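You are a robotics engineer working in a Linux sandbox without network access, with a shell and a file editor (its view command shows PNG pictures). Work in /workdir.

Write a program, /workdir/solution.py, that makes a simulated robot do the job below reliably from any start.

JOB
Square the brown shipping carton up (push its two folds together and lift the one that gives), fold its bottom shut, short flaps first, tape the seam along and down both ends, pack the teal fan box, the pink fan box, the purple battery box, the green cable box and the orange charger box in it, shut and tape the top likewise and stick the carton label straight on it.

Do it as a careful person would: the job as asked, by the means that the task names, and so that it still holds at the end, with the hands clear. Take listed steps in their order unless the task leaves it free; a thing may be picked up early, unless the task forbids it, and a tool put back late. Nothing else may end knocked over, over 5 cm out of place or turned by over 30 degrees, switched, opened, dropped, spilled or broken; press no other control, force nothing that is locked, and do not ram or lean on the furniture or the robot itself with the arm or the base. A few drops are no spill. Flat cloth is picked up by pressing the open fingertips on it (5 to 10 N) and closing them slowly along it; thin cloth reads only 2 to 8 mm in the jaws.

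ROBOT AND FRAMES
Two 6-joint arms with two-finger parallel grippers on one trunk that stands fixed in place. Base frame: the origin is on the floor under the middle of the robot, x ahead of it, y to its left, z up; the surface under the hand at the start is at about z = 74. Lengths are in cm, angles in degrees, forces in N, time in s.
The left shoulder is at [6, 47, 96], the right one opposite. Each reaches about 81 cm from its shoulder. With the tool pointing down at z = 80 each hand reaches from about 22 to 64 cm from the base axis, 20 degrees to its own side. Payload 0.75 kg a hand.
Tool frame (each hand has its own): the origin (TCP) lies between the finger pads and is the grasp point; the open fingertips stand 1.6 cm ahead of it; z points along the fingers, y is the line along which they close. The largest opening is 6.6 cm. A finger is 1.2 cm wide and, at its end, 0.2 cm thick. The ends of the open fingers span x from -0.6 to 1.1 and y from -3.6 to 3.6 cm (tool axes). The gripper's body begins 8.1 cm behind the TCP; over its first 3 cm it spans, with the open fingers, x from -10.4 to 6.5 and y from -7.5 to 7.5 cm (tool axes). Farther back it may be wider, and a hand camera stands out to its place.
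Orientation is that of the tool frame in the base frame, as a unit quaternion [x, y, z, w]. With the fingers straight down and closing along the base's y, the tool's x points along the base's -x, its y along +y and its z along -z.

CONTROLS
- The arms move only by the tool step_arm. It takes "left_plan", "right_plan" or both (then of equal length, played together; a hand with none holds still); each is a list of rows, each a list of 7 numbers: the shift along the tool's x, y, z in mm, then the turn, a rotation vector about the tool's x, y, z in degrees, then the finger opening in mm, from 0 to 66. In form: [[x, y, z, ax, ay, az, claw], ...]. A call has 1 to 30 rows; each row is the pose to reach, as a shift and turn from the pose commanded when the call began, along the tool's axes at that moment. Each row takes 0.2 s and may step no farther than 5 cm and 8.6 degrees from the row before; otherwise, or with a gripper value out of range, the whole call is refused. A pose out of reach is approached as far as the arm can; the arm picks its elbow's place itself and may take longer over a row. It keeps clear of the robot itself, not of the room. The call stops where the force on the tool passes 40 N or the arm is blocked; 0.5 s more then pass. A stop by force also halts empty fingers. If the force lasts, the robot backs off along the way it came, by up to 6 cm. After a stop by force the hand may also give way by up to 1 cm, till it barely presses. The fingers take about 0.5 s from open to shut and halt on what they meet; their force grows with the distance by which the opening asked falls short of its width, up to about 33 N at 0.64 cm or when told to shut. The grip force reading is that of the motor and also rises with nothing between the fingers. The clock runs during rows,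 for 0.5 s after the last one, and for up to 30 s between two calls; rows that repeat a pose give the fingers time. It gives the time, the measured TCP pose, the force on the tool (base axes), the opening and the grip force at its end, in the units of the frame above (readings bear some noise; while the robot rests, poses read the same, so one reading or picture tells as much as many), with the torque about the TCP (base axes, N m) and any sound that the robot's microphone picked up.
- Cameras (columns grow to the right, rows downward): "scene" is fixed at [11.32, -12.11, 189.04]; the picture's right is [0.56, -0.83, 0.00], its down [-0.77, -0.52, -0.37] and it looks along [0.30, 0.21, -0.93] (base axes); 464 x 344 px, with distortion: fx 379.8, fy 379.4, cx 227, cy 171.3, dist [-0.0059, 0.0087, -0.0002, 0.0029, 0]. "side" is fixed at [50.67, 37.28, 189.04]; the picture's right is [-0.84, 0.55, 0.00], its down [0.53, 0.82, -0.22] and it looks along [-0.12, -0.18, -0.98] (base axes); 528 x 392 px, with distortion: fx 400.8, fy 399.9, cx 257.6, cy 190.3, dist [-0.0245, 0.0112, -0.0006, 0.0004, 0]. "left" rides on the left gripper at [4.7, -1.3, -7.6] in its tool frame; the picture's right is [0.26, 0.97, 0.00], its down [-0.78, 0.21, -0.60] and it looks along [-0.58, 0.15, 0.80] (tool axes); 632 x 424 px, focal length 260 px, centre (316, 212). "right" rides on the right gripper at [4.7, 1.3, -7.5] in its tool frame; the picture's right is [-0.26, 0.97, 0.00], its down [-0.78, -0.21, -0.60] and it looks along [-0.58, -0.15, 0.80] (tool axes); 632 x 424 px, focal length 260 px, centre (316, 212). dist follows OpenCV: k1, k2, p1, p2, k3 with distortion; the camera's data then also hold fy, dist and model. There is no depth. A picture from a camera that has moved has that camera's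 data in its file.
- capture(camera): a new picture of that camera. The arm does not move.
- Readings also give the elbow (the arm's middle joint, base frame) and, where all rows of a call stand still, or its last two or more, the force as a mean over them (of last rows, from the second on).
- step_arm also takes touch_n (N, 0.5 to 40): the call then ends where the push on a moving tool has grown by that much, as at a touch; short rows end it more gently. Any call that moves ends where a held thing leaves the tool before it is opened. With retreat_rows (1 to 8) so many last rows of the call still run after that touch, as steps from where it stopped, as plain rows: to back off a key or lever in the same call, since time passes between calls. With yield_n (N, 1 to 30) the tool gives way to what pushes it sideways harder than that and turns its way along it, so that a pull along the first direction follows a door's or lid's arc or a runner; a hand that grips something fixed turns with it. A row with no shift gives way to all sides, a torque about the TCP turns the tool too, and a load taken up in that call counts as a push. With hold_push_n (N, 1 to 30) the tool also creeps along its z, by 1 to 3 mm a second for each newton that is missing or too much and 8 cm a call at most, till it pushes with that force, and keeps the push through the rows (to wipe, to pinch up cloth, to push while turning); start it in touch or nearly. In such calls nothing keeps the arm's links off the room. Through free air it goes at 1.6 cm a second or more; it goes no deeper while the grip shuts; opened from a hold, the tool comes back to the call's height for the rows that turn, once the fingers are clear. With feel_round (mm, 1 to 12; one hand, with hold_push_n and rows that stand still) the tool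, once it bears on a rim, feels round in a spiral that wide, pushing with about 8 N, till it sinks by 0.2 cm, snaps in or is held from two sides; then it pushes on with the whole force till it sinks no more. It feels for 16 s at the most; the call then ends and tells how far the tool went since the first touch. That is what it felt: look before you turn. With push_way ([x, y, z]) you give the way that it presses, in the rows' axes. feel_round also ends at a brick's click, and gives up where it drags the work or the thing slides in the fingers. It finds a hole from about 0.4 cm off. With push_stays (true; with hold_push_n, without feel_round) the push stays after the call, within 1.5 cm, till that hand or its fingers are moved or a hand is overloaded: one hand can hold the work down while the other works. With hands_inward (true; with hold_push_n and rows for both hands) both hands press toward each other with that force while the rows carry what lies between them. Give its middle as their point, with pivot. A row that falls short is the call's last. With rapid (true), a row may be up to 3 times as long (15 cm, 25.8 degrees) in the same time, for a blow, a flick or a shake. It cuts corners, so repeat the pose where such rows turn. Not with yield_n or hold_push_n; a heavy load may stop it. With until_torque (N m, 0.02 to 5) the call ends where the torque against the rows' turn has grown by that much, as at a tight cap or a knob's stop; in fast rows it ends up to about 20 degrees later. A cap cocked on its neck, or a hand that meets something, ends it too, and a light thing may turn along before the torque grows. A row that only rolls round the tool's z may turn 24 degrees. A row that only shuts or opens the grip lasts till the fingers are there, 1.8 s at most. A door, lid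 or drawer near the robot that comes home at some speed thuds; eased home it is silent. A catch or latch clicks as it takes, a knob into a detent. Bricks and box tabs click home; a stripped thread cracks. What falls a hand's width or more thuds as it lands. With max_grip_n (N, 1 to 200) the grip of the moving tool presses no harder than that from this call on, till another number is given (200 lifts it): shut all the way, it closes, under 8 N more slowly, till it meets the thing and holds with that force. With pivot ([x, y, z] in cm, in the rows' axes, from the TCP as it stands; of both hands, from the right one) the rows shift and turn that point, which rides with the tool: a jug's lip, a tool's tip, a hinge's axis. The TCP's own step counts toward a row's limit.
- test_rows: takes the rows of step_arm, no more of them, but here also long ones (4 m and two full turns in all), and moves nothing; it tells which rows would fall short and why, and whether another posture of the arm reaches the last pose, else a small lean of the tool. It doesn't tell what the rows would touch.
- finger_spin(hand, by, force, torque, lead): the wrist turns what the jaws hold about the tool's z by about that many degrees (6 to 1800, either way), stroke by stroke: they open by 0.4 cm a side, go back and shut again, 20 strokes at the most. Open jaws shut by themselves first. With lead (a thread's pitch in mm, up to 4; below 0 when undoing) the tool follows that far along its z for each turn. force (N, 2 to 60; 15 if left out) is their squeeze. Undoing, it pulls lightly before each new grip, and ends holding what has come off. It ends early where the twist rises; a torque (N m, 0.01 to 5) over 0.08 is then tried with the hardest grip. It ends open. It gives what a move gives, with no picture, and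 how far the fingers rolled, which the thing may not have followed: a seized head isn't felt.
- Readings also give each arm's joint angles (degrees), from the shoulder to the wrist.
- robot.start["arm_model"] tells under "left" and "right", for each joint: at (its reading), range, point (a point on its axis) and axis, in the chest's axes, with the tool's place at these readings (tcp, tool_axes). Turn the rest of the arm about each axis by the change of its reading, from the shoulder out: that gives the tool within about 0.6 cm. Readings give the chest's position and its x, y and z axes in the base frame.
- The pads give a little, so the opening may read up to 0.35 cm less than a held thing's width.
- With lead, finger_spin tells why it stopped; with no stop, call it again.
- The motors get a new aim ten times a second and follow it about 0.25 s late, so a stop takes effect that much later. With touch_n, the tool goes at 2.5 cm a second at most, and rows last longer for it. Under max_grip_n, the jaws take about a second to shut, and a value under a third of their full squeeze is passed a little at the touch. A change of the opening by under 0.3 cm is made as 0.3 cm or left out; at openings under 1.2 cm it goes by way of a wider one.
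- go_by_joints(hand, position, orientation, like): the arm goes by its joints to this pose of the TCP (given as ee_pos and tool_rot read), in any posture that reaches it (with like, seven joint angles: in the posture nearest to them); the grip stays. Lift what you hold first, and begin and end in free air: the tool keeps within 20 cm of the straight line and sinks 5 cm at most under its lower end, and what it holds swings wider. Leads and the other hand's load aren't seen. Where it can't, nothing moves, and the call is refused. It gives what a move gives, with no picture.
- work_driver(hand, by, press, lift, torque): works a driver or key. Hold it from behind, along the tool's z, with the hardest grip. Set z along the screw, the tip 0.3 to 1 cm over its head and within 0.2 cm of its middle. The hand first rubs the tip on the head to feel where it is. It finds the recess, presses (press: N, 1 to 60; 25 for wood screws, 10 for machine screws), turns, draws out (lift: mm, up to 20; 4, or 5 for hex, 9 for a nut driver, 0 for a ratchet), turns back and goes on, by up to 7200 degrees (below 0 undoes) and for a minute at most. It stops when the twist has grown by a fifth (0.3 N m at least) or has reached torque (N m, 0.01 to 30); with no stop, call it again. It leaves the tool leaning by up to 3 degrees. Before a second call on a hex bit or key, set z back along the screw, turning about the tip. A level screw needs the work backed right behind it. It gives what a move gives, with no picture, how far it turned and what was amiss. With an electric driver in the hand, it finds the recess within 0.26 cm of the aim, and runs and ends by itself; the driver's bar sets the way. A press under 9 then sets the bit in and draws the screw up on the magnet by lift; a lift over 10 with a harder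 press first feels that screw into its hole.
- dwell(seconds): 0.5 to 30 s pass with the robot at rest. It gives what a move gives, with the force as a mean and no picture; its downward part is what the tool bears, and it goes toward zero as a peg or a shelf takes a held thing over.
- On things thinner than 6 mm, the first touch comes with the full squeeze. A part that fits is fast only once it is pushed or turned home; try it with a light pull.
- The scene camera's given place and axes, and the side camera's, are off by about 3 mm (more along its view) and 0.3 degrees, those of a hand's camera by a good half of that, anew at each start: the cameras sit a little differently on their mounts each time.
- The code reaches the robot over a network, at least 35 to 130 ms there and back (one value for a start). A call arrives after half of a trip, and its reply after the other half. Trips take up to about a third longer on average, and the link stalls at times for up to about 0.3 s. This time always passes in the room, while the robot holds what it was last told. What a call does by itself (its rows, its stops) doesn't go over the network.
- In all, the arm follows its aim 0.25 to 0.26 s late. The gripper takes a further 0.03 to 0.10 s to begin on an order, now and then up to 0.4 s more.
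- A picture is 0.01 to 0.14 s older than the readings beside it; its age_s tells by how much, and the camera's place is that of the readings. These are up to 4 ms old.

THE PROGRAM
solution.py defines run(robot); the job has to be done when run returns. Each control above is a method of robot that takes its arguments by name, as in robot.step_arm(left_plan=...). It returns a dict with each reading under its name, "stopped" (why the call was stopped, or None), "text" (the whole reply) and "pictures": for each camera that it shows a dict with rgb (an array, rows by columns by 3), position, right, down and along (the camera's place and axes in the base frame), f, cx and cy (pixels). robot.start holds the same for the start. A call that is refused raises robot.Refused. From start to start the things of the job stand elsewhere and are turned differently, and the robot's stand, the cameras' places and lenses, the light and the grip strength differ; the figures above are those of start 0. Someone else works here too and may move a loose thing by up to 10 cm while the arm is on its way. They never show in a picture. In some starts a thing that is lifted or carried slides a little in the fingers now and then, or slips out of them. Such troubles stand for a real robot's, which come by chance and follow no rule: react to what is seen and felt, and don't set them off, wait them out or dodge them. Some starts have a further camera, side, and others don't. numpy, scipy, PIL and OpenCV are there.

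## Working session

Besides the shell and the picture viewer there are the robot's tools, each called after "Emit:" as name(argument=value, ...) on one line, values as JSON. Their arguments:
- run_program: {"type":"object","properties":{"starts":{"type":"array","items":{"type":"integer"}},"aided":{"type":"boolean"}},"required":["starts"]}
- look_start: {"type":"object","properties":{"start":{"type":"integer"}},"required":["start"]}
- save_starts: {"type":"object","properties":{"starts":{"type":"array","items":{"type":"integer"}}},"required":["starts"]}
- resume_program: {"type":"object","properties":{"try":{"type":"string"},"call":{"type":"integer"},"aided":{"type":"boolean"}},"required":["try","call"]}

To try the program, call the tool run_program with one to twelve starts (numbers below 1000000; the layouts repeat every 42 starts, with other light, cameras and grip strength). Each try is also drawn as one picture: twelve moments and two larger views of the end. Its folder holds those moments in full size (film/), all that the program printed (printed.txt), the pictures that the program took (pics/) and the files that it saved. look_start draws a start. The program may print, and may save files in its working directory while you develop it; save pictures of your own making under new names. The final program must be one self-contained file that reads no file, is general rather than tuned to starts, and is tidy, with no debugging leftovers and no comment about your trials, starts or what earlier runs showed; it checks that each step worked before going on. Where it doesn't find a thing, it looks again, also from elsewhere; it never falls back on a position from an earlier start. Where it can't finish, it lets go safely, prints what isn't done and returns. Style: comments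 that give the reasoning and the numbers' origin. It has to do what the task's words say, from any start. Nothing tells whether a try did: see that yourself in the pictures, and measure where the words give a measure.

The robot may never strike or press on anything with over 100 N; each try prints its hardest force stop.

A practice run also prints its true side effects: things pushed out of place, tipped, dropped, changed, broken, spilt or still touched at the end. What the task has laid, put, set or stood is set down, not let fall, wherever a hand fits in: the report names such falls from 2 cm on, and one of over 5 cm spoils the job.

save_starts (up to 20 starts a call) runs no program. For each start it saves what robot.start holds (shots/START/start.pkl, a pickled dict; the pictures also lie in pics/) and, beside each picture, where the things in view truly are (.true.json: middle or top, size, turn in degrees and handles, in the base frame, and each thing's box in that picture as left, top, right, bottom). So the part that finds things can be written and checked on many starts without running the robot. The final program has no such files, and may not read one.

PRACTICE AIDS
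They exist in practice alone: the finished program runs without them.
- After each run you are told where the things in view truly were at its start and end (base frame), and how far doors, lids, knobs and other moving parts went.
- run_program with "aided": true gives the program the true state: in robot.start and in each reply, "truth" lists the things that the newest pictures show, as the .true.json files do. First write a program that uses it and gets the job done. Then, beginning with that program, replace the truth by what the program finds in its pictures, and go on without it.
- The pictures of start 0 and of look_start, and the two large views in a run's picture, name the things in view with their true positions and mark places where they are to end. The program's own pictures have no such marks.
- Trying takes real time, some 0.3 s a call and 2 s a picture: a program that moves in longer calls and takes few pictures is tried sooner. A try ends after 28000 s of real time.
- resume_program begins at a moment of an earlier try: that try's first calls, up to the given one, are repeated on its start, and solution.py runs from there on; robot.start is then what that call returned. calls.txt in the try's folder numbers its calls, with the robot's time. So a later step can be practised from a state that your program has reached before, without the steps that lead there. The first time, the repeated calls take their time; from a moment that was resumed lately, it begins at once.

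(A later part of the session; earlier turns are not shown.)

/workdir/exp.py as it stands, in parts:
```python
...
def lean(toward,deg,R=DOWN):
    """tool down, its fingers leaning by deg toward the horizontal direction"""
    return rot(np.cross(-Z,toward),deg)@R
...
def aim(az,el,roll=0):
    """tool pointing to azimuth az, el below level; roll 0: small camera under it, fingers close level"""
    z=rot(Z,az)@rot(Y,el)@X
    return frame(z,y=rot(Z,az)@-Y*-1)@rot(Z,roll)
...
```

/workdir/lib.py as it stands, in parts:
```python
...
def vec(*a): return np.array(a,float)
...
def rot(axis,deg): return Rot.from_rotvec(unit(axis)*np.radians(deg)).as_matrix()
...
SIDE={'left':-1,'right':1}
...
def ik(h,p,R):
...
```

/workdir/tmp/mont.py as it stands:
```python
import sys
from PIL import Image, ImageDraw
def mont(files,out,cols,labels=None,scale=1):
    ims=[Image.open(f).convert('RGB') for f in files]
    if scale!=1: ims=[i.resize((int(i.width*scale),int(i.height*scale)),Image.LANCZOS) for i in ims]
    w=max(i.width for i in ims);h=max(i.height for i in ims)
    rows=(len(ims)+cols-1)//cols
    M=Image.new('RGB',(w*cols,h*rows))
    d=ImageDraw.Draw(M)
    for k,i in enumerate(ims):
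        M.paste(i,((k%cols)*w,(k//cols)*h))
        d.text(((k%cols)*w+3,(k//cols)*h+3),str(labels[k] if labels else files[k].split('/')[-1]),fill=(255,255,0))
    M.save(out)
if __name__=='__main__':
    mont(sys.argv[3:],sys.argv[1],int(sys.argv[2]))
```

```bash
cd /workdir && cat exp.py && cat solution.py && cat runs/059_start13/printed.txt | tail -60; cat last.sh crop.sh dry.py
```

```text
from lib import *
def gun_pose(roller,phi,head=90,ug=-8.5):
    """tool pose for the in-line gun: roller centre, handle elevation phi, nose heading head"""
    f=rot(Z,head)@X; c,s=np.cos(np.radians(phi)),np.sin(np.radians(phi))
    u=f*c-Z*s; v=f*s+Z*c
    return np.array(roller,float)-(14.1-ug)*u+3.2*v, frame(u,y=v)
def take_gun(b,g=None):
    b.move(right=[([28,-26,106],DOWN,66),([31,-30,92],DOWN,66)])
    if g is None: b.shot('side'); g=b.thing('gun')
    G=rot(Z,g['yaw']); c=np.array(g['centre']); c[2]=0
    R=G@DOWN
    p=c+G@vec(-8.5,-1.8,76.9)
    b.move(right=(p+vec(0,0,8),R,56))
    b.move(right=(p,R,56),step=1.2)
    b.grip('right',0)
    L=23.5
    def arc(a): return p+G@vec(L-L*np.cos(np.radians(a)),0,L*np.sin(np.radians(a)))
    b.play({'right':[(arc(a),R,0) for a in np.linspace(0,50,11)[1:]]+[(arc(50),G@rot(Y,-t)@DOWN,0) for t in np.linspace(0,40,9)[1:]]})
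    b.shot('side','right',name='inline'); b.show('gun')
    b.move(right=(arc(50)+vec(0,0,10),R),turn=5)
    b.shot('side','right',name='up'); b.show('gun')
def clamp_pose(h,mid,yaw,phi,half,beta=40):
    """open fingertips on an end wall, half cm from the point mid"""
    s=SIDE[h]; C=rot(Z,yaw)
    R=C@rot(Y,phi)@frame([0,s*np.cos(np.radians(beta)),-np.sin(np.radians(beta))],x=vec(0,s,1))
    return mid-C@Y*s*half-1.6*R[:,2]-0.8*R[:,0],R
def tumble(b,centre,yaw,grip,to,yaw2,rise,phi0=-40,name='tu'):
    """quarter turn, near side up. grip: clamp point relative to the centre (carton axes)"""
    C=rot(Z,yaw); mid=centre+C@grip
    up={h:clamp_pose(h,mid+vec(0,0,8),yaw,phi0,18) for h in SIDE}
    swing(b,**{h:(ik(h,*up[h])[0],66) for h in SIDE})
    b.move(**{h:(*clamp_pose(h,mid,yaw,phi0,16),66) for h in SIDE},step=2)
    b.move(**{h:(*clamp_pose(h,mid,yaw,phi0,12.9),66) for h in SIDE},step=0.8)
    def at(c,yw,a,f=7,half=12.8):
        m=c+rot(Z,yw)@rot(Y,a)@grip
        return {h:(*loaded(h,*clamp_pose(h,m,yw,phi0+a,half),rot(Z,yw)@Y*SIDE[h]*f,ik(h,*clamp_pose(h,m,yw,phi0+a,half))[0]),66) for h in SIDE}
    b.move(**at(centre,yaw,0,10,11.8),step=0.5,hold=1)
    tip={h:b.pose(h)[0]+b.pose(h)[1]@vec(0.8,0,1.6) for h in SIDE}
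    half=(tip['left']-tip['right'])@C@Y/2; centre=centre+C@Y*(((tip['left']+tip['right'])/2-mid)@C@Y); print('half',half,centre)
    at0=at; at=lambda c,yw,a,f=10,d=0: at0(c,yw,a,f,half+d)
    b.shot('scene','side',name=name+'0'); b.flaps()
    b.move(**at(centre+vec(0,0,3),yaw,0),step=0.7); b.shot('scene','side',name=name+'1'); b.flaps()
    b.move(**at(vec(to[0],to[1],centre[2]+3),yaw2,0),step=1); b.shot('scene'); b.flaps()
    for a0 in (0,30,60):
        way=[at(vec(to[0],to[1],74+rise(a)+2),yaw2,a) for a in np.linspace(a0,a0+30,7)[1:]]
        b.move(**{h:[w[h] for w in way] for h in SIDE},step=1.5,turn=5)
        b.shot('scene','side',name=name+f'_{a0}'); b.flaps()
    b.move(**at(to-vec(0,0,0.2),yaw2,90),step=0.5,hold=1)
    b.move(**at(to,yaw2,90,0,0.7),step=0.5)
    b.move(**at(to,yaw2,90,0,5),step=1.5)
    b.shot('scene','side',name=name+'3'); b.flaps()

def flap_pose(h,centre,yaw,pitch,skew=0,back=0,tilt=25,up=4.5,deep=2.5):
    """tool pinching the end flap that faces the robot while the tube lies (pitch 0); pitch 90: it stands"""
    s=-SIDE[h]; C=rot(Z,yaw)@rot(Y,pitch); S=rot(X,skew)
    p=centre+C@(vec(-14+deep,s*12.3,0)+S@vec(0,0,up))
    R=C@S@frame(rot(Y,tilt)@X,y=Y)
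    return p-back*R[:,2],R
def low(pitch):
    a=np.radians(pitch); return 14.05*np.sin(a)+9.1*np.cos(a)

TIP=1.8
def on_flap(hinge,n,th,r,gap=0.45):
    a=np.radians(th); return hinge+r*(np.sin(a)*n+np.cos(a)*Z)+gap*(-np.cos(a)*n+np.sin(a)*Z)
def tip_pose(tip,R): return tip-TIP*R[:,2],R
def lean(toward,deg,R=DOWN):
    """tool down, its fingers leaning by deg toward the horizontal direction"""
    return rot(np.cross(-Z,toward),deg)@R
def straddle(h,c,yaw,roll,deep=4.5,up=0.0,d=0.0,el=45,side=1):
    """fingers round the side edge of a long flap (side 1: far, -1: near); c: middle of the rim; the tips stand deep cm inside the end wall"""
    s=SIDE[h]; C=rot(Z,yaw); S=rot(Y,-side*roll)
    R=C@S@lean(Y*s,90-el,rot(Z,90*s)@DOWN)
    tip=c+C@(X*side*9.1+S@vec(-side*d,-s*(12.5-deep),up))
    return tip-1.7*R[:,2],R
def stand(b,centre,yaw,sk,to):
    P=lambda c,yw,pit,**k:{h:flap_pose(h,c,yw,pit,**k) for h in SIDE}
    pre=P(centre+vec(0,0,6),yaw,0,skew=sk,back=9)
    swing(b,**{h:(nearest_ik(h,*pre[h],b.q(h)),55) for h in SIDE})
    b.move(**P(centre,yaw,0,skew=sk,back=7),step=2)
    b.move(**P(centre,yaw,0,skew=sk),step=1)
    b.move(**{h:(None,None,0) for h in SIDE},hold=3)
    b.move(**P(centre+Z*2,yaw,0),step=0.6,turn=3)
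    way=[P(vec(np.interp(a,[0,25,90],[36.5,36.5,to[0]]),to[1],74+low(a)+1.5),0,a) for a in np.linspace(0,90,19)]
    b.move(**{h:[w[h] for w in way] for h in SIDE},step=2,turn=5)
    b.move(**P(vec(*to,88),0,90),step=0.5,hold=1)
    b.move(**{h:(None,None,40) for h in SIDE},hold=2)
    b.move(**{h:(b.cmd[h][0]+vec(-1,0,5),lean(-X,10)) for h in SIDE},step=1.5)
def rim(b):
    b.shot('side'); t=b.thing('shipping carton'); yaw=t['yaw']+90
    return vec(*t['centre'][:2],93.1)+rot(Z,yaw)@X*9.15+rot(Z,yaw)@Y*0.3,yaw
def jaw_on(h,c,yaw,side,outer,roll,claw=66,deep=4.5,el=45):
    """open hand whose outer fingertip stands at outer=(inward, up) from the long flap's hinge"""
    s=SIDE[h]; C=rot(Z,yaw); S=rot(Y,-side*roll)
    R=C@S@lean(Y*s,90-el,rot(Z,90*s)@DOWN)
    tip=c+C@(vec(side*(8.8-outer[0]),-s*(12.15-deep),outer[1])+S@vec(-side*claw/20,0,0))
    return tip-1.7*R[:,2],R,claw
def prefold(b,c,yaw,to=115):
    C=rot(Z,yaw); n={h:C@Y*SIDE[h] for h in SIDE}; H={h:c-n[h]*12.15-Z*0.4 for h in SIDE}
    R=lambda h,a:lean(n[h],40-max(0,a-70)*0.6,C@rot(Z,90*SIDE[h])@DOWN)
    b.move(**{h:(*tip_pose(H[h]-n[h]*3+Z*13,R(h,0)),0) for h in SIDE})
    b.move(**{h:[tip_pose(H[h]-n[h]*3+Z*7,R(h,0))]+[tip_pose(on_flap(H[h],n[h],a,6.5),R(h,a)) for a in np.linspace(0,to,12)] for h in SIDE},step=1.5)
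    b.move(**{h:tip_pose(H[h]+n[h]*4+Z*8,R(h,0)) for h in SIDE})
def is_dry(b): return 'Dry' in str(type(b.r))
def shut_long(b,c,yaw,peek=lambda n:None):
    C=rot(Z,yaw); near=c-C@X*9.0; far=c+C@X*9.0
    S=lambda roll,claw,**k:(*straddle('right',c,yaw,roll,side=-1,el=45,**{'deep':5.0,**k}),claw)
    RL=lean(-C@Y,45,C@rot(Z,-90)@DOWN)
    L=lambda up:(*tip_pose(c+C@vec(2,12.5-5,up),RL),0)
    b.move(left=[L(8),L(5)],right=[S(0,0,deep=-3,up=9,d=6),S(0,60,deep=-3,up=7),S(0,60,up=4)])
    want={'left':L(-1.3),'right':S(0,60,up=-1.2)}
    b.move(left=L(-3),right=S(0,60,up=-2.6),step=1.2); peek('a')
    b.move(right=(None,None,0),hold=3); peek('b')
    b.move(right=[S(r,0,up=-2.6+r/25,d=r/55*0.5) for r in range(5,56,5)]); peek('c')
    N=lambda a:tip_pose(on_flap(near+C@Y*5,C@X,a,6),RL)
    b.move(left=[L(8),N(30),N(55)]); peek('d')
    b.move(right=S(55,60,up=0,d=-2.8),step=0.8,hold=1); peek('d')
    p,R=b.cmd['right']; b.move(right=(p-R[:,2]*13,R),step=1.5); peek('e')
    b.move(left=[N(a) for a in (65,80,95)]+[(N(90)[0]-Z*3,RL)],step=1); peek('f')
    RF=lean(C@Y,45,C@rot(Z,90)@DOWN)
    F=lambda a:(*tip_pose(on_flap(far-C@Y*6,-C@X,a,7),RF),0)
    b.move(right=[(F(-20)[0]+vec(-4,-10,8),RF,0),(F(-20)[0]+vec(0,-10,2),RF),F(-20)])
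    b.move(right=[F(a) for a in range(-10,111,10)],step=1.2); peek('g')
    b.move(left=[N(a) for a in (70,40,10)],right=[F(a) for a in (70,40,10)]); peek('h')
def fork(h,c,yaw,side,d,up,psi,claw=66,deep=4.0,el=45):
    """open hand, inner fingertip d inside the long flap's hinge line and up above the rim; psi lifts the outer finger"""
    s=SIDE[h]; C=rot(Z,yaw)
    R=C@lean(Y*s,90-el,rot(Z,90*s)@DOWN)
    out=C@X*side; k=np.sign(R[:,1]@out)
    for sg in (1,-1):
        Q=R@rot(Z,sg*psi)
        if k*Q[2,1]>=-1e-9: break
    tip=c+C@vec(side*(9.0-d),-s*(12.5-deep),up)
    return tip+k*Q[:,1]*claw/20-1.7*Q[:,2],Q,claw
def press(b,h,pose,f,at=None):
    """command for standing at pose while pushing down with f"""
    p,R=pose[:2]
    return (*loaded(h,p,R,-Z*f,b.q(h),p+R[:,2]*1.7 if at is None else at),*pose[2:])
def overfold(b,c,yaw,to=172,r=6.5):
    C=rot(Z,yaw); n={h:C@Y*SIDE[h] for h in SIDE}; H={h:c-n[h]*12.7-Z*0.4 for h in SIDE}
    R=lambda h,a:lean(n[h],np.interp(a,[60,140],[30,0]),C@rot(Z,-90*SIDE[h])@DOWN)
    P=lambda h,a:tip_pose(on_flap(H[h],n[h],a,r,0.9),R(h,a))
    b.move(**{h:(*tip_pose(H[h]-n[h]*3+Z*13,R(h,0)),0) for h in SIDE})
    b.move(**{h:[tip_pose(H[h]-n[h]*3+Z*7,R(h,0))]+[P(h,a) for a in np.linspace(0,to,17)] for h in SIDE},step=1.5,hold=1)
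    b.shot('side',name='of'); b.flaps()
    b.move(**{h:[P(h,a) for a in (to-20,125,100)]+[tip_pose(H[h]+n[h]*4+Z*12,R(h,0))] for h in SIDE})
def long_both(b,c,yaw,peek):
    C=rot(Z,yaw); sd={'left':-1,'right':1}
    R={h:lean(C@Y*SIDE[h],45,C@rot(Z,90*SIDE[h])@DOWN) for h in SIDE}
    def P(h,a,y=0,r=6):
        return tip_pose(on_flap(c+C@vec(sd[h]*9.15,-SIDE[h]*y,0),-sd[h]*C@X,a,r,0.9),R[h])
    b.move(**{h:[P(h,-12,8,13),P(h,-20,1,7.5)] for h in SIDE}); peek('l0')
    b.move(**{h:[P(h,a,np.interp(a,[30,80],[1,6])) for a in range(-10,91,10)]+[press(b,h,P(h,95,6),4)] for h in SIDE},step=1.2); peek('l1')
def shut_long2(b,c,yaw,peek,refind=None):
    C=rot(Z,yaw)
    RL=lean(-C@Y,60,C@rot(Z,-90)@DOWN)
    L=lambda up:(*tip_pose(c+C@vec(1.5,12.7-4.5,up),RL),0)
    F=lambda d,up,psi,claw=66,deep=4.2:fork('right',c,yaw,-1,d,up,psi,claw,deep,el=30)
    b.move(left=[L(9),L(9),L(6)],right=[(F(4.5,12,0,deep=-4)[0],None,0),F(4.5,8,0,deep=-3),F(4.5,5,0,deep=2)])
    b.move(left=press(b,'left',L(-2),10),right=press(b,'right',F(4.5,-1.5,0),9),step=1.2,hold=1); peek('b')
    roll=lambda aa:[press(b,'right',F(np.interp(a,[0,30,85],[4.5,5,7.5]),-1.5,a),9) for a in aa]
    b.move(right=roll((15,30,45)),turn=5); peek('c')
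    b.move(right=roll((60,75,85)),turn=5); peek('d')
    b.move(right=[press(b,'right',F(7.5,-1.5,85,k),9) for k in (58,50,44)],turn=5,hold=1); peek('e')
    if refind: c,yaw=refind(); C=rot(Z,yaw)
    R={h:lean(C@Y*SIDE[h],45,C@rot(Z,90*SIDE[h])@DOWN) for h in SIDE}
    def P(h,sd,a,y=5,r=6): return (*tip_pose(on_flap(c+C@vec(sd*9.15,-SIDE[h]*y,0),-sd*C@X,a,r,0.9),R[h]),0)
    b.move(left=[L(4),P('left',1,30,16,9),P('left',1,-20,16,7.5),P('left',1,-20,5,7.5)]); peek('f')
    b.move(left=[P('left',1,a) for a in range(-10,91,10)]+[press(b,'left',P('left',1,95),8)],step=1.2); peek('g')
    p,Q=b.pose('right'); b.move(right=[(p+Z*1.5,Q,66),(p+Z*1.5-Q[:,2]*9,Q,66)],step=1.5); peek('h')
    b.move(right=[P('right',-1,0,18,7),P('right',-1,0,5,7)]); peek('i')
    b.move(right=[P('right',-1,a) for a in range(10,91,10)]+[press(b,'right',P('right',-1,95),5)],step=1.2); peek('j')
def aim(az,el,roll=0):
    """tool pointing to azimuth az, el below level; roll 0: small camera under it, fingers close level"""
    z=rot(Z,az)@rot(Y,el)@X
    return frame(z,y=rot(Z,az)@-Y*-1)@rot(Z,roll)
def prong(R,k,tip,claw):
    """pose whose fingertip on the side k of the tool's y stands at tip"""
    return tip-k*R[:,1]*claw/20-1.7*R[:,2],R,claw
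def shut_long3(b,c,yaw,peek,refind=None):
    C=rot(Z,yaw); at=lambda x,y,z:c+C@vec(x,y,z)
    A=lambda up:(*tip_pose(at(4,-12.7+4.5,up),aim(yaw+90,30)),0)
    I=lambda d,up,psi,claw=66,deep=4.2:prong(aim(yaw-90,30,-psi),1,at(d-9,12.5-deep,up),claw)
    b.move(right=[A(9),A(9),A(6)],left=[(I(4.5,12,0,deep=-4)[0],None,0),I(4.5,8,0,deep=-3),I(4.5,5,0,deep=2)])
    b.move(right=press(b,'right',A(-2),9),left=press(b,'left',I(4.5,-1.5,0),8),step=1.2,hold=1); peek('b')
    b.move(left=[press(b,'left',I(np.interp(a,[0,30,85],[4.5,5,8]),-1.5,a),8) for a in (15,30,45,60,75,85)],turn=5); peek('c')
    b.move(left=[press(b,'left',I(8,-1.5,85,k),8) for k in (58,50,42)],turn=5,hold=1); peek('d')
    e=(b.pose('left')[0]-b.cmd['left'][0])[2]-0.7
    J=lambda d,psi,claw,ex=0:press(b,'left',I(d,-1.5+e-ex,psi,claw),8)
    b.move(left=[J(8,85,42),J(9,70,42),J(10,50,46),J(10.8,30,54)],turn=5,step=0.6); peek('e')
    b.move(left=[J(11.5,10,60),J(11.5,0,60,1.5)],turn=5,step=0.6,hold=1); peek('f')
    N=lambda w:tip_pose(at(5.3-9.15,-7,w),aim(yaw+45,62))
    b.move(right=[A(3),tip_pose(at(1,-9,4),aim(yaw+90,62)),N(4),press(b,'right',N(-0.5),14)],step=1.5,hold=1); peek('g')
    p,Q=b.pose('left'); b.move(left=[(p+Z*2,Q,66),(p+Z*3-Q[:,2]*8,Q,66)],step=1.5)
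    if refind: c,yaw=refind(); C=rot(Z,yaw)
    def P(a,y,r=6.7,az=-90): return prong(aim(yaw+az,48),1,on_flap(at(9.15,y,0),-C@X,a,r,0.9),66)
    b.move(left=[P(30,18,9),P(-20,17,7),P(-20,4,7)]); peek('h')
    b.move(left=[P(a,4,np.interp(a,[50,90],[7,6])) for a in range(-10,91,10)]+[press(b,'left',P(100,4,5.8),10)],step=1.2); peek('i')
    p,Q=b.pose('right'); b.move(right=[(p+Z*2,Q),(p+Z*5-Q[:,2]*9,Q,66)],step=1.5); peek('j')
def gun_push(b,roller,phi,F,head=90,h='right'):
    p,R=gun_pose(roller,phi,head)
    return (*loaded(h,p,R,np.array(F,float),b.q(h),np.array(roller,float)),0)
def roller_of(b,h='right',ug=-8.5):
    p,R=b.pose(h); return p+(14.1-ug)*R[:,2]-3.2*R[:,1]
def true_gun(b):
    g=b.thing('gun')
    if not g: return None
    c=np.array(g['centre']); d=c-np.array(g['handles'][0])
    hd=np.degrees(np.arctan2(d[1],d[0])); hd=g['yaw']
    f=rot(Z,hd)@X
    phi=-np.degrees(np.arctan2(d[2],d@f))+10.95
    cs,sn=np.cos(np.radians(phi)),np.sin(np.radians(phi))
    return c+14.1*(f*cs-Z*sn)-5*(f*sn+Z*cs),phi,hd
def gun_note(b):
    t=true_gun(b); pc,Rc=b.cmd['right']; R=b.pose('right')[1]
    print('  roller cmd',pc+22.6*Rc[:,2]-3.2*Rc[:,1],'read',roller_of(b),f'{np.degrees(np.arcsin(-R[2,2])):.0f}','true',t and (t[0],round(float(t[1]),1),t[2]))
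def put_gun(b,g):
    G=rot(Z,g['yaw']); c=np.array(g['centre']); c[2]=0
    R=G@DOWN; p=c+G@vec(-8.5,-1.8,76.9); L=23.5
    arc=lambda a:p+G@vec(L-L*np.cos(np.radians(a)),0,L*np.sin(np.radians(a)))
    b.move(right=[(vec(33,-30,112),DOWN),(arc(50)+Z*9,R),(arc(50)+Z*2,G@rot(Y,-40)@DOWN)],turn=6)
    b.play({'right':[(arc(50),G@rot(Y,-t)@DOWN,0) for t in np.linspace(40,0,9)]+[(arc(a),R,0) for a in np.linspace(50,0,11)[1:]]+[(p-Z*0.6,R,0)]*2})
    b.grip('right',56)
    b.move(right=(p+Z*12,R))
def wall_pose(h,c,yaw,n,t,z,out=0,el=62,claw=0):
    """shut fingers on the wall whose normal (carton axes) is n; t along the wall"""
    N=rot(Z,yaw)@n; half=abs(n[0])*9.35+abs(n[1])*12.9
    tip=vec(c[0],c[1],z)+N*(half+out)+np.cross(Z,N)*t
    return tip,N
def turn90(b,c,yaw,n,t,z,to,by=90):
    """n: normal of the left hand's wall"""
    def pose(h,cc,yw,out,up=0,f=0):
        tip,N=wall_pose(h,cc,yw,-SIDE[h]*n,t,z+up,out)
        R=aim(np.degrees(np.arctan2(-N[1],-N[0])),62)
        # keep the hand's roll near its natural one
        R=lean(-N,28,rot(Z,90*SIDE[h])@DOWN)
        p,R=tip_pose(tip,R)
        if f: p,R=loaded(h,p,R,unit(vec(cc[0],cc[1],z)-tip)*f,b.q(h),tip)
        return p,R,0
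    b.move(**{h:[pose(h,c,yaw,3,12),pose(h,c,yaw,2.5)] for h in SIDE},step=2.5)
    b.move(**{h:[pose(h,c,yaw,0,0,5)]+[pose(h,c+(to-c)*a/by,yaw+a,0,0,5) for a in np.linspace(0,by,13)[1:]] for h in SIDE},step=1.3)
    b.move(**{h:[pose(h,to,yaw+by,2.5),pose(h,to,yaw+by,3,12)] for h in SIDE},step=2.5)
def flip(b,c,yaw,to,peek):
    def pose(h,cc,yw,z,th,out=0,f=0):
        C=rot(Z,yw); N=-SIDE[h]*C@Y
        R=C@rot(Y,-th)@aim(90*SIDE[h],35*np.cos(np.radians(th)),180)
        tip=vec(cc[0],cc[1],z)+N*(12.9+out); p=tip-1.7*R[:,2]
        if f: p,R=loaded(h,p,R,-N*f,like[h],tip); like[h]=nearest_ik(h,p,R,like[h])
        return p,R,66
    swing(b,**{h:(ik(h,*pose(h,c,yaw,101,0,6)[:2])[0],66) for h in SIDE})
    b.move(**{h:[pose(h,c,yaw,86.3,0,3)] for h in SIDE},step=2.5)
    like={h:b.q(h) for h in SIDE}
    b.move(**{h:pose(h,c,yaw,86.3,0,-0.5,10) for h in SIDE},step=0.8,hold=1); peek('f0')
    b.move(**{h:pose(h,c,yaw,92,0,-0.5,10) for h in SIDE},step=1.2); peek('f1')
    for a0 in (0,60,120):
        b.move(**{h:[pose(h,c+(to-c)*a/180,yaw*(1-a/180),92,a,-0.5,10) for a in np.linspace(a0,a0+60,11)[1:]] for h in SIDE},step=2,turn=7); peek(f'f{a0+60}')
    b.move(**{h:pose(h,to,0,80,180,-0.5,10) for h in SIDE},step=1.2,hold=1); peek('f2')
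    b.move(**{h:pose(h,to,0,80.5,180,3) for h in SIDE},step=1.2)
    b.move(**{h:pose(h,to,0,98,180,8) for h in SIDE}); peek('f3')
def carton(b):
    b.shot('side'); T={t['name'].replace('brown shipping carton','').strip():t for t in b.truth}
    t=T.get('inside'); return vec(*t['centre'][:2],0),t['yaw']+90
def turn(b,c,yaw,corner,z,to,by,f=6):
    """corner: azimuth of the left hand's corner in the carton's axes"""
    K=vec(9.33,12.88,0)*np.sign(rot(Z,corner)@X); bis=unit(np.sign(K))
    like={h:b.q(h) for h in SIDE}
    def pose(h,cc,yw,out,up=0,f=0):
        C=rot(Z,yw); N=-SIDE[h]*C@bis
        tip=vec(cc[0],cc[1],z+up)-SIDE[h]*C@K+N*(out-3.3)
        R=aim(np.degrees(np.arctan2(-N[1],-N[0])),68)
        p=tip-1.7*R[:,2]
        if f: p,R=loaded(h,p,R,unit(vec(cc[0],cc[1],z)-tip)*f,like[h],tip)
        return p,R,66
    b.move(**{h:[pose(h,c,yaw,1.5,6.5),pose(h,c,yaw,1.8)] for h in SIDE},step=2.5)
    b.move(**{h:[pose(h,c,yaw,0,0,f)]+[pose(h,c+(to-c)*a/by,yaw+a,0,0,f) for a in np.linspace(0,by,13)[1:]] for h in SIDE},step=1.3)
    b.move(**{h:[pose(h,to,yaw+by,1.5),pose(h,to,yaw+by,1.2,6.5)] for h in SIDE},step=2.5)
def carton(b):
    b.shot('side'); T={t['name'].replace('brown shipping carton','').strip():t for t in b.truth}
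    if 'inside' not in T: b.shot('scene'); T={t['name'].replace('brown shipping carton','').strip():t for t in b.truth}
    t=T['inside']; return vec(*t['top'][:2],0),t['yaw']+90
def stroke(b,c,az,half,top,to,az2,f=7):
    """az: the azimuth of the left hand's wall"""
    like={h:b.q(h) for h in SIDE}
    def pose(h,cc,a,out,up=0,f=0):
        N=-SIDE[h]*rot(Z,a)@X
        tip=vec(cc[0],cc[1],top-3+up)+N*(half+out)
        R=aim(np.degrees(np.arctan2(-N[1],-N[0])),58)
        p=tip-1.7*R[:,2]
        if f: p,R=loaded(h,p,R,-N*f,like[h],tip)
        return p,R,66
    b.move(**{h:[pose(h,c,90+(az-90)*0.6,2,6.5),pose(h,c,az,3,4.5),pose(h,c,az,3)] for h in SIDE},step=2.5)
    b.move(**{h:[pose(h,c,az,0,0,f)]+[pose(h,c+(to-c)*k,az+(az2-az)*k,0,0,f) for k in np.linspace(0,1,13)[1:]] for h in SIDE},step=1.3)
    b.move(**{h:[pose(h,to,az2,1.5),pose(h,to,az2,2,4),pose(h,to,90+(az2-90)*0.6,1,6.5)] for h in SIDE},step=2.5)
def lay_over(b,c,yaw,to,peek):
    g=vec(-5,0,0.6)
    def pose(h,cc,yw,z,th,out=0,f=0):
        C=rot(Z,yw); N=-SIDE[h]*C@Y
        R=C@rot(Y,th-45)@aim(90*SIDE[h],0)
        tip=vec(cc[0],cc[1],z)+C@rot(Y,th)@g+N*(12.9+out); p=tip-1.6*R[:,2]
        if f: p,R=loaded(h,p,R,-N*f,like[h],tip)
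        return p,R,66
    swing(b,**{h:(ik(h,*pose(h,c,yaw,96,0,4)[:2])[0],66) for h in SIDE})
    b.move(**{h:[pose(h,c,yaw,87.4,0,3)] for h in SIDE},step=2.5)
    like={h:b.q(h) for h in SIDE}
    b.move(**{h:pose(h,c,yaw,87.6,0,-0.3,10) for h in SIDE},step=0.8,hold=1); peek('f0')
    b.move(**{h:pose(h,c,yaw,91,0,-0.3,10) for h in SIDE},step=1.2); peek('f1')
    zc=lambda a:74+14.05*np.cos(np.radians(a))+9.35*np.sin(np.radians(a))+3
    b.move(**{h:[pose(h,c+(to-c)*min(1,a/40),yaw*(1-a/90),zc(a),a,-0.3,10) for a in np.linspace(0,90,16)[1:]] for h in SIDE},step=2,turn=7); peek('f2')
    b.move(**{h:pose(h,to,0,82.3,90,-0.3,10) for h in SIDE},step=1,hold=1); peek('f3')
    b.move(**{h:pose(h,to,0,83,90,3) for h in SIDE},step=1.2)
    b.move(**{h:pose(h,to,0,98,90,6) for h in SIDE}); peek('f4')
import sys
sys.path.insert(0,'/workdir')
from exp import *
def run(robot):
    b=Bot(robot); b.quiet=False
    def peek(n,cams=('scene','side')):
        b.shot(*cams,name=n); b.flaps()
    lay_over(b,vec(30.5,3.7,0),0,vec(38,5,0),peek)
    t=b.thing('shipping carton')
    c=vec(*t['centre'][:2],83.3) if not is_dry(b) else vec(38,5,83.3)
    yaw=(t['yaw']+180)%180-90 if not is_dry(b) else 0
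    print(t)
    stand(b,c,yaw,0,(33,7)); peek('s')
#1 swing L p[24.1 20.2 96.2] e[0.0 -0.2 0.8] r[-1 -2 -0] F[2 -1 1] op 6.6/0 R p[23.0 -12.3 96.8] e[-0.0 0.1 0.7] r[1 -2 1] F[1 -0 2] op 6.6/0
#2 swing L p[25.6 22.0 97.4] e[0.1 -0.2 0.8] r[-1 -2 -0] F[0 -0 1] op 6.6/0 R p[25.4 -14.6 97.3] e[-0.1 0.2 0.7] r[1 -1 0] F[0 -0 2] op 6.6/0
#3  L p[25.7 21.1 88.8] e[0.2 -0.1 0.8] r[-1 -1 0] F[-1 0 3] op 6.6/0 R p[25.8 -13.7 88.7] e[0.2 0.1 0.7] r[1 -1 -0] F[-1 -0 3] op 6.6/0
#4  L p[25.4 17.8 88.6] e[0.5 0.5 0.3] r[-1 -0 1] F[-4 13 0] op 6.6/1 R p[25.8 -10.5 89.0] e[1.0 -0.6 0.6] r[1 -1 -2] F[-1 -14 2] op 6.5/0
    T C [40.3, 3.8, 88.1] 91/90 bbf 90.1 bw 90.8 fbf 90.2 lbf 89.9 lw 89.2 rbf 89.9
#7  L p[25.7 17.7 91.8] e[0.8 0.4 0.1] r[-1 -0 1] F[1 14 -7] op 6.6/0 R p[26.3 -10.6 91.6] e[1.6 -0.7 -0.1] r[0 -0 -3] F[3 -13 -4] op 6.5/0
    T C [40.7, 3.6, 91.0] 91/90 bbf 90.1 bw 90.8 fbf 90.2 lbf 89.9 lw 89.3 rbf 89.9
#10  L p[29.2 18.4 95.7] e[-8.3 0.5 4.3] r[-3 -70 2] F[-3 12 -4] op 6.6/1 R p[29.4 -10.0 95.2] e[-7.6 -2.2 3.7] r[2 -71 -3] F[-1 -11 -4] op 6.6/0
    {'left hand out of reach, approached as far as the arm can': 'row 4 (row 4: joint 6 at its end (1 is at the shoulder); short by 1.2 cm and 4.0 degrees)', 'right hand out of reach, approached as far as the arm can': 'row 4 (row 4: joint 6 at its end (1 is at the shoulder); short by 1.4 cm and 5.0 degrees)'}
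    T C [42.8, 3.6, 90.1] 88/69 bbf 90.1 btf -1.0 bw 90.7 fbf 90.2 lbf 89.9 lw 89.3
#13  L p[29.2 18.4 95.8] e[-8.2 0.5 8.4] r[-3 -70 2] F[-3 11 -2] op 6.6/1 R p[29.6 -10.0 95.3] e[-7.5 -2.2 7.8] r[1 -71 -3] F[1 -12 -3] op 6.6/0
    {'left hand out of reach, approached as far as the arm can': 'row 1 (row 1: joint 6 at its end (1 is at the shoulder); short by 0.9 cm and 5.0 degrees)', 'right hand out of reach, approached as far as the arm can': 'row 1 (row 1: joint 6 at its end (1 is at the shoulder); short by 0.8 cm and 5.0 degrees)'}
    T C [42.9, 3.6, 90.1] 88/69 bbf 90.1 btf -1.0 bw 90.7 fbf 90.1 lbf 89.9 lw 89.3
#16  L p[29.3 18.4 95.8] e[-9.3 -4.1 7.8] r[-1 -70 0] F[-3 12 1] op 6.6/0 R p[29.6 -10.0 95.5] e[-9.0 2.5 7.5] r[1 -71 -1] F[-1 -12 1] op 6.6/0
    {'left hand out of reach, approached as far as the arm can': 'row 1 (row 1: joint 6 at its end (1 is at the shoulder); short by 1.0 cm and 6.0 degrees)', 'right hand out of reach, approached as far as the arm can': 'row 1 (row 1: joint 6 at its end (1 is at the shoulder); short by 0.9 cm and 6.0 degrees)'}
#17  L p[29.3 18.4 95.8] e[-9.3 -7.1 -7.2] r[-1 -70 0] F[-2 11 2] op 6.6/0 R p[29.7 -10.0 95.6] e[-8.9 5.5 -7.4] r[1 -71 -1] F[0 -11 1] op 6.6/0
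    {'left hand out of reach, approached as far as the arm can': 'row 1 (row 1: joint 6 at its end (1 is at the shoulder); short by 1.3 cm and 6.0 degrees)', 'right hand out of reach, approached as far as the arm can': 'row 1 (row 1: joint 6 at its end (1 is at the shoulder); short by 1.2 cm and 6.0 degrees)'}
    T C [42.9, 3.6, 90.1] 89/68 bbf 90.1 btf -1.0 bw 90.7 fbf 90.1 lbf 89.9 lw 89.3
{'name': 'brown shipping carton', 'centre': [42.9, 3.6, 90.1], 'size': [25.0, 10.1, 0.4], 'yaw': 89.0, 'tilt': 68, 'foot_top_z': [85.3, 94.9]}
#20 swing L p[25.7 18.6 95.8] e[2.1 -5.5 3.8] r[5 -62 -132] F[0 -0 2] op 5.5/0 R p[26.8 -10.7 94.8] e[4.2 4.7 3.7] r[-3 -64 130] F[2 -1 1] op 5.5/0 STOP
    {'stopped in row 5 (right hand)': 'the force on the tool passed its limit at 44 N (the readings are from after the stop); the'}
#21  L p[25.7 17.6 93.3] e[0.4 1.4 2.5] r[3 -28 -62] F[2 -2 -2] op 5.5/0 R p[26.1 -9.8 92.8] e[1.3 -1.4 2.0] r[-5 -30 68] F[2 2 -5] op 5.5/0
    {'right hand out of reach, approached as far as the arm can': 'row 7 (row 7: joint 4 at its end (1 is at the shoulder); short by 0.3 cm and 6.0 degrees)'}
#22  L p[25.7 17.3 93.4] e[-5.9 1.2 5.6] r[3 -28 -62] F[-1 3 1] op 5.5/0 R p[26.1 -9.8 92.8] e[-5.1 -1.3 5.0] r[-5 -30 68] F[1 1 -4] op 5.5/0
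    {'right hand out of reach, approached as far as the arm can': 'row 1 (row 1: joint 4 at its end (1 is at the shoulder); short by 0.6 cm and 7.0 degrees)'}
#23  L p[25.6 17.2 93.2] e[-6.0 1.1 5.4] r[3 -27 -62] F[-1 1 -1] op 0.0/26 R p[26.2 -9.9 92.7] e[0.1 -0.1 -0.0] r[0 0 -1] F[2 1 -4] op 0.0/24
#24  L p[25.6 17.2 93.2] e[-6.0 1.1 3.4] r[3 -27 -63] F[-1 -1 -5] op 0.0/26 R p[26.4 -10.0 92.6] e[-4.8 -1.5 2.8] r[-5 -29 68] F[1 1 -5] op 0.0/25
    {'right hand out of reach, approached as far as the arm can': 'row 2 (row 2: joint 4 at its end (1 is at the shoulder); short by 0.3 cm and 5.0 degrees)'}
#25  L p[26.0 17.5 93.3] e[-6.8 -1.8 -11.1] r[-31 -81 -61] F[3 -1 -5] op 0.0/26 R p[26.5 -10.1 92.6] e[-6.3 -4.8 -11.8] r[32 -81 66] F[0 1 -4] op 0.0/24
    {'right hand out of reach, approached as far as the arm can': 'row 1 (row 1: joint 4 at its end (1 is at the shoulder); short by 0.5 cm and 5.0 degrees)'}
Traceback (most recent call last):
  File "solution.py", line 13, in run
    stand(b,c,yaw,0,(33,7)); peek('s')
    ~~~~~^^^^^^^^^^^^^^^^^^
  File "/workdir/exp.py", line 84, in stand
    b.move(**{h:[w[h] for w in way] for h in SIDE},step=2,turn=5)
    ~~~~~~^^^^^^^^^^^^^^^^^^^^^^^^^^^^^^^^^^^^^^^^^^^^^^^^^^^^^^^
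  File "/workdir/lib.py", line 133, in move
    return s.play(paths,tag,**kw)
           ~~~~~~^^^^^^^^^^^^^^^^
  File "/workdir/lib.py", line 108, in play
    s.last=s.r.step_arm(**plans,**kw); s.n+=1
           ~~~~~~~~~~~~^^^^^^^^^^^^^^
Refused: row 1 steps farther than a row can; nothing moved
#!/bin/bash
# usage: last.sh cols name1 name2 ...  -> prints log, makes tmp/m1.png
cd /workdir; d=${D:-$(ls -d runs/* | tail -1)}; echo $d
c=$1; shift
if [ -n "$c" ]; then python3 -c "
import sys; sys.path.insert(0,'tmp')
from mont import mont
mont([f'$d/{s}.png' for s in sys.argv[1:]],'tmp/m1.png',$c,scale=${S:-1})
" "$@"; fi
n=$(wc -l < $d/printed.txt)
cut -c1-${W:-220} $d/printed.txt | head -${N:-100}
#!/bin/bash
# crop.sh cols x0 y0 x1 y1 scale names...
cd /workdir; d=${D:-$(ls -d runs/* | tail -1)}
python3 - "$d" "$@" <<'P'
import sys
from PIL import Image,ImageDraw
d=sys.argv[1]; c,x0,y0,x1,y1=map(int,sys.argv[2:7]); s=float(sys.argv[7]); N=sys.argv[8:]
w,h=int((x1-x0)*s),int((y1-y0)*s)
W=Image.new('RGB',(c*w,-(-len(N)//c)*h))
for i,n in enumerate(N):
    a=Image.open(f'{d}/{n}.png').crop((x0,y0,x1,y1)).resize((w,h),Image.BICUBIC); ImageDraw.Draw(a).text((2,2),n,fill=(255,255,0)); W.paste(a,(i%c*w,i//c*h))
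W.save('tmp/m1.png')
P
"""kinematic dry run: python dry.py RUN [entry]  - follows the rows perfectly, tells what is out of reach"""
import sys,pickle,runpy,io,contextlib,os,glob
from lib import *
class Dry:
    class Refused(Exception): pass
    def __init__(s,last,truth=()):
        s.st=dict(last); s.st['truth']=list(truth); s.start=s.st; s.n=0; s.t=0
        s.P={h:(np.array(last[h+'_ee_pos']),Rot.from_quat(last[h+'_tool_rot']).as_matrix()) for h in SIDE}
        s.q={h:np.delete(last[h+'_joint angles'],2) for h in SIDE}
    def out(s):
        d={k:v for k,v in s.st.items() if k in KNOWN}; d['stopped']=None
        for h in SIDE:
            d[h+'_ee_pos']=list(s.P[h][0]); d[h+'_tool_rot']=list(Rot.from_matrix(s.P[h][1]).as_quat()); d[h+'_joint angles']=list(np.insert(s.q[h],2,0)); d[h+'_ft_force']=[0,0,0]
        s.n+=1; return d
    def step_arm(s,**k):
        for h in SIDE:
            if h+'_plan' not in k: continue
            p0,R0=s.P[h]; bad=[]; prev=(p0,R0)
            for i,r in enumerate(k[h+'_plan']):
                P=(p0+R0@np.array(r[:3])/10,R0@Rot.from_rotvec(np.radians(r[3:6])).as_matrix())
                if not rows_ok(prev,P,5,8.6): bad.append(f'{i}:step')
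                prev=P; q=nearest_ik(h,*P,s.q[h])
                if q is None: bad.append(f'{i}:reach')
                else:
                    if margin(q)<1: bad.append(f'{i}:lim{q.round()}')
                    elif np.abs(q-s.q[h]).max()>30: bad.append(f'{i}:jump{q.round()}')
                    s.q[h]=q
                s.P[h]=P
            if bad: print('call',s.n+1,h,bad[:2],len(bad),s.P[h][0],file=sys.stderr)
        s.t+=0.5+0.2*len(k.get('left_plan',k.get('right_plan')))
        return s.out()
    def dwell(s,seconds): return s.out()
    def capture(s,camera):
        s.n+=1; return {'pictures':{camera:{'rgb':np.zeros((2,2,3),np.uint8)}},'truth':s.st['truth']}
if __name__=='__main__':
    d=glob.glob(f'runs/{sys.argv[1]}*')[0]; L=[]
    with open(d+'/log.pkl','rb') as f:
        try:
            while True: L.append(pickle.load(f))
        except EOFError: pass
    last=L[-1]['last'] if len(sys.argv)<3 else [l for l in L if l['n']<=int(sys.argv[2])][-1]['last']
    truth=[]
    for f in sorted(glob.glob(d+'/*_*.pkl'),key=os.path.getmtime): truth=pickle.load(open(f,'rb'))['truth']+truth
    os.makedirs('tmp/dry',exist_ok=True); os.chdir('tmp/dry')
    r=Dry(last,truth)
    with contextlib.redirect_stdout(io.StringIO()): runpy.run_path('../../solution.py')['run'](r)
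    print('dry ok',r.n,'calls',round(r.t),'s; last call of',d,open('../../'+d+'/calls.txt').read().split('\n')[-2])
```

View /workdir/start0/pics/000_side.png

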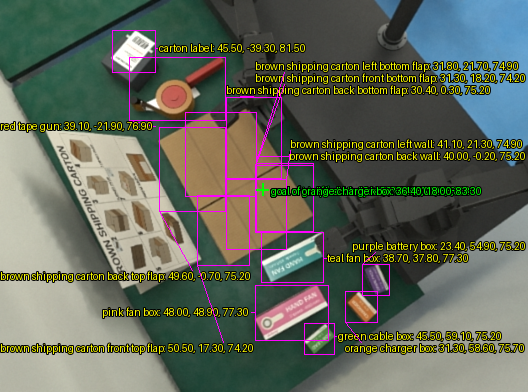

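```bash
cd /workdir && ls runs/059_start13 runs/059_start13/film && ./last.sh 3 f0_scene f1_scene f2_scene f0_side f1_side f2_side >/dev/null; cat shots/13/pics/000_side.true.json | python3 -c "
import json,sys
for t in json.load(sys.stdin): print(t)" | cut -c1-260; cat hand.py
```

```text
runs/059_start13:
calls.txt
f0_scene.pkl
f0_scene.png
f0_side.pkl
f0_side.png
f1_scene.pkl
f1_scene.png
f1_side.pkl
f1_side.png
f2_scene.pkl
f2_scene.png
f2_side.pkl
f2_side.png
f3_scene.pkl
f3_scene.png
f3_side.pkl
f3_side.png
f4_scene.pkl
f4_scene.png
f4_side.pkl
f4_side.png
film
film.png
log.pkl
pics
printed.txt
solution.py

runs/059_start13/film:
00_213s.png
01_224s.png
02_239s.png
03_239s.png
04_255s.png
05_258s.png
06_260s.png
07_261s.png
08_262s.png
09_262s.png
10_264s.png
11_273s.png
time_s
things
from lib import *
def box(x,y,z,n=4): return np.array([[a,b,c] for a in np.linspace(*x,n) for b in np.linspace(*y,n) for c in np.linspace(*z,n)])
def parts(h,op=0):
    f=[]
    for s in (1,-1):
        for z,x0,x1,t in ((1.8,-0.5,0.9,0.2),(0,-0.9,1.3,0.8),(-2,-1.5,1.8,1.6),(-4,-2.1,2.3,2.4),(-6,-2.5,2.9,2.5),(-8,-1.8,1.8,2.5)):
            f+=[[x,s*(op/2+y),z] for x in (x0,x1) for y in (0,t)]
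    cy=1.3*SIDE[h]
    return {'finger':np.array(f),'rail':box((-1.8,1.8),(-7.5,7.5),(-10.6,-8.1),6),'cam':box((4.2,6.5),(cy-1,cy+1),(-9.6,-7.4)),
      'big':box((-10.4,-5.5),(-2.6,2.6),(-13.5,-9.5)),'motor':box((-2.3,2.3),(-2.5,2.5),(-20,-10.6))}
```

View /workdir/tmp/m1.png

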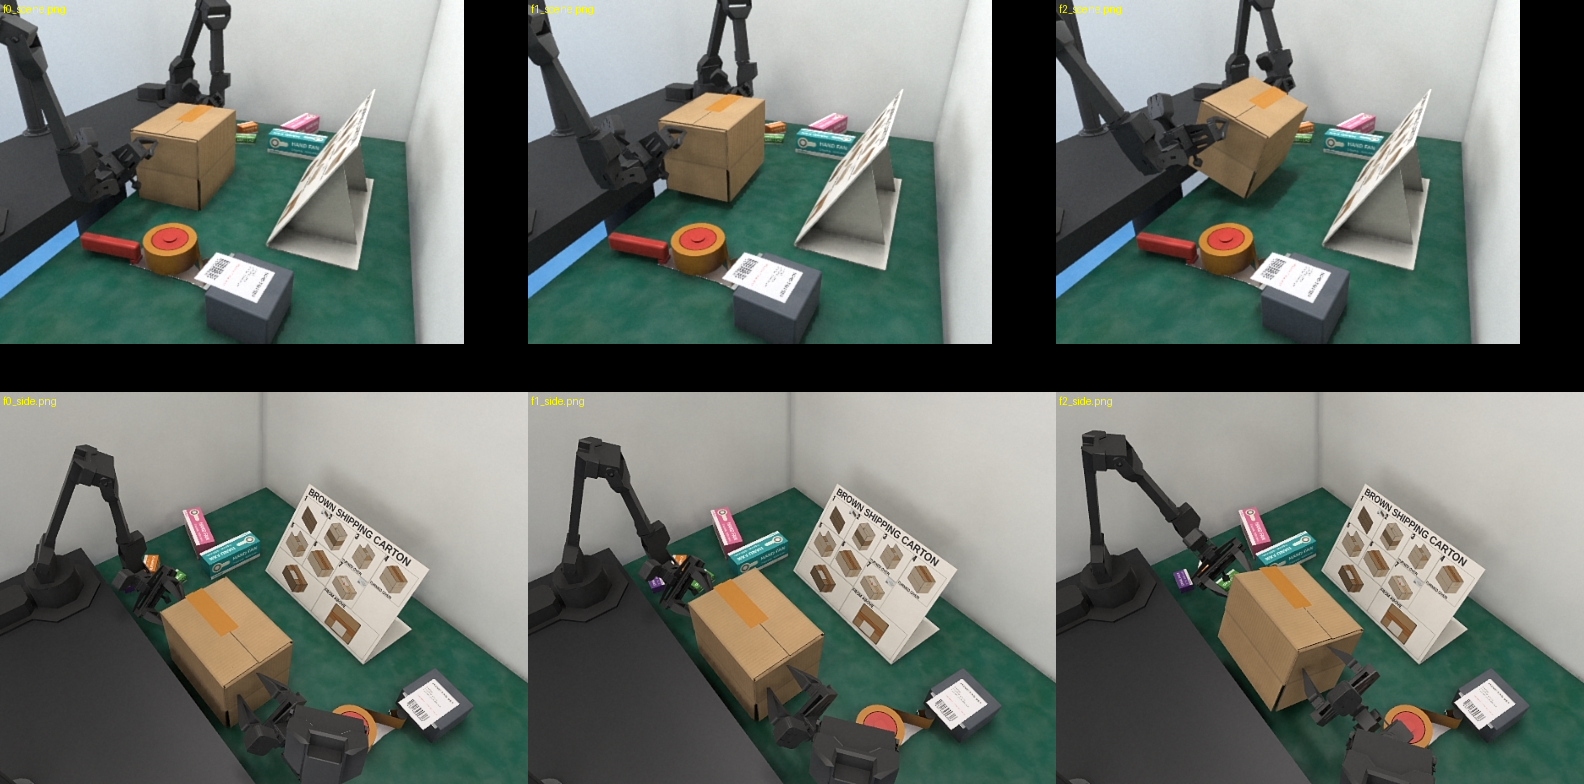

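```bash
cd /workdir && python3 -c "
import pickle,json
from lib import *
d=pickle.load(open('runs/059_start13/f0_side.pkl','rb'))
for t in d['truth']: print({k:v for k,v in t.items() if k not in('box','moves')})
from exp import *
for h in SIDE:
  for roll in (-20,-10,0,45,90,100):
    for el in (8,):
      R=rot(Y,roll)@aim(90*SIDE[h],0); R=lean(-Z,0,R) if 0 else rot(X,-SIDE[h]*el)@R
      tip=vec(27+roll/9,4-SIDE[h]*12.9,88); print(h,roll,R[:,2],ik(h,tip-1.6*R[:,2],R))
"
```

```text
{'name': 'brown shipping carton', 'centre': [40.3, 3.8, 88.1], 'size': [25.0, 10.1, 0.4], 'yaw': 91.0, 'tilt': 90, 'foot_top_z': [83.1, 93.2]}
{'name': 'teal fan box', 'centre': [54.7, 35.8, 77.3], 'size': [18.4, 5.9, 6.6], 'yaw': 177.0, 'tilt': 0, 'foot_top_z': [74.0, 80.6]}
{'name': 'brown shipping carton inside', 'top': [31.1, 3.6, 92.6], 'size': [23.8, 16.8], 'yaw': 91.0}
{'name': 'pink fan box', 'centre': [52.5, 50.7, 77.3], 'size': [18.4, 5.9, 6.6], 'yaw': -108.0, 'tilt': 0, 'foot_top_z': [74.0, 80.6]}
{'name': 'purple battery box', 'centre': [24.6, 47.3, 75.2], 'size': [7.2, 4.0, 2.4], 'yaw': 79.0, 'tilt': 0, 'foot_top_z': [74.0, 76.4]}
{'name': 'green cable box', 'centre': [35.6, 38.8, 75.2], 'size': [7.2, 4.0, 2.4], 'yaw': -166.0, 'tilt': 0, 'foot_top_z': [74.0, 76.4]}
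{'name': 'orange charger box', 'centre': [32.9, 48.0, 75.7], 'size': [7.0, 4.2, 3.4], 'yaw': -128.0, 'tilt': 0, 'foot_top_z': [74.0, 77.4]}
{'name': 'carton label', 'centre': [59.6, -34.6, 81.5], 'size': [7.6, 11.4, 0.0], 'yaw': -96.0, 'tilt': 0, 'foot_top_z': [81.4, 81.6]}
{'name': 'brown shipping carton left wall', 'centre': [31.2, -8.9, 88.1], 'axis': [0.0, 0.0, 1.0], 'pivot': [22.2, -8.8, 88.1], 'now': 89.2, 'shut_open': [90.0, 0.0]}
{'name': 'brown shipping carton left bottom flap', 'centre': [31.2, -4.4, 92.8], 'handles': [[28.3, -0.7, 92.8]], 'axis': [-1.0, 0.0, 0.0], 'pivot': [31.2, -8.9, 92.8], 'now': 89.9, 'shut_open': [90.0, 0.0]}
{'name': 'brown shipping carton right bottom flap', 'centre': [30.9, 11.8, 92.8], 'handles': [[33.8, 8.1, 92.8]], 'axis': [1.0, 0.0, 0.0], 'pivot': [30.9, 16.4, 92.8], 'now': 89.9, 'shut_open': [90.0, 0.0]}
{'name': 'brown shipping carton right top flap', 'centre': [30.9, 16.4, 78.9], 'handles': [[30.9, 16.4, 75.2]], 'axis': [-1.0, 0.0, 0.0], 'pivot': [30.9, 16.4, 83.5], 'now': -0.0, 'shut_open': [90.0, 0.0]}
{'name': 'brown shipping carton left top flap', 'centre': [31.2, -8.9, 78.9], 'handles': [[31.2, -8.9, 75.2]], 'axis': [1.0, 0.0, 0.0], 'pivot': [31.2, -8.9, 83.5], 'now': -0.0, 'shut_open': [90.0, 0.0]}
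{'name': 'brown shipping carton back wall', 'centre': [21.9, 3.7, 88.1], 'axis': [0.0, 0.0, 1.0], 'pivot': [21.9, 16.2, 88.1], 'now': 90.8, 'shut_open': [90.0, 0.0]}
{'name': 'brown shipping carton back bottom flap', 'centre': [26.5, 3.8, 93.2], 'handles': [[30.1, 7.9, 93.2]], 'axis': [-0.01, 1.0, 0.0], 'pivot': [21.9, 3.7, 93.2], 'now': 90.1, 'shut_open': [90.0, 0.0]}
{'name': 'brown shipping carton front bottom flap', 'centre': [35.7, 3.7, 93.2], 'handles': [[32.0, -0.4, 93.2]], 'axis': [0.01, -1.0, 0.0], 'pivot': [40.3, 3.8, 93.2], 'now': 90.2, 'shut_open': [90.0, 0.0]}
left -20 [ 0.   -0.99 -0.14] [array([ 24.88,  24.32, 150.18, 114.08,  79.72, 165.08]), array([ 24.88,  24.32, 150.18, -65.92, -79.72, -14.92])]
left -10 [ 0.   -0.99 -0.14] [array([ 23.65,  24.63, 148.18, 112.55,  79.17, 176.71]), array([ 23.65,  24.63, 148.18, -67.45, -79.17,  -3.29])]
left 0 [ 0.   -0.99 -0.14] [array([  22.53,   25.01,  146.14,  111.13,   78.71, -171.67]), array([ 22.53,  25.01, 146.14, -68.87, -78.71,   8.33])]
left 45 [ 0.   -0.99 -0.14] [array([  18.52,   27.48,  136.55,  105.71,   77.27, -119.48]), array([ 18.52,  27.48, 136.55, -74.29, -77.27,  60.52])]
left 90 [ 0.   -0.99 -0.14] [array([ 15.69,  30.91, 126.26, 101.44,  76.57, -67.42]), array([ 15.69,  30.91, 126.26, -78.56, -76.57, 112.58])]
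left 100 [-0.   -0.99 -0.14] [array([ 15.18,  31.79, 123.86, 100.6 ,  76.49, -55.85]), array([ 15.18,  31.79, 123.86, -79.4 , -76.49, 124.15])]
right -20 [ 0.    0.99 -0.14] [array([ 41.67,  26.14, 141.28, 129.61,  73.79, 169.75]), array([ 41.67,  26.14, 141.28, -50.39, -73.79, -10.25])]
right -10 [ 0.    0.99 -0.14] [array([  40.04,   26.61,  139.55,  127.66,   73.29, -178.98]), array([ 40.04,  26.61, 139.55, -52.34, -73.29,   1.02])]
right 0 [ 0.    0.99 -0.14] [array([  38.51,   27.11,  137.77,  125.8 ,   72.83, -167.67]), array([ 38.51,  27.11, 137.77, -54.2 , -72.83,  12.33])]
right 45 [ 0.    0.99 -0.14] [array([  32.73,   29.9 ,  129.1 ,  118.38,   71.23, -116.44]), array([ 32.73,  29.9 , 129.1 , -61.62, -71.23,  63.56])]
right 90 [ 0.    0.99 -0.14] [array([ 28.33,  33.48, 119.43, 112.15,  70.25, -64.79]), array([ 28.33,  33.48, 119.43, -67.85, -70.25, 115.21])]
right 100 [-0.    0.99 -0.14] [array([ 27.49,  34.37, 117.14, 110.9 ,  70.1 , -53.26]), array([ 27.49,  34.37, 117.14, -69.1 , -70.1 , 126.74])]
```

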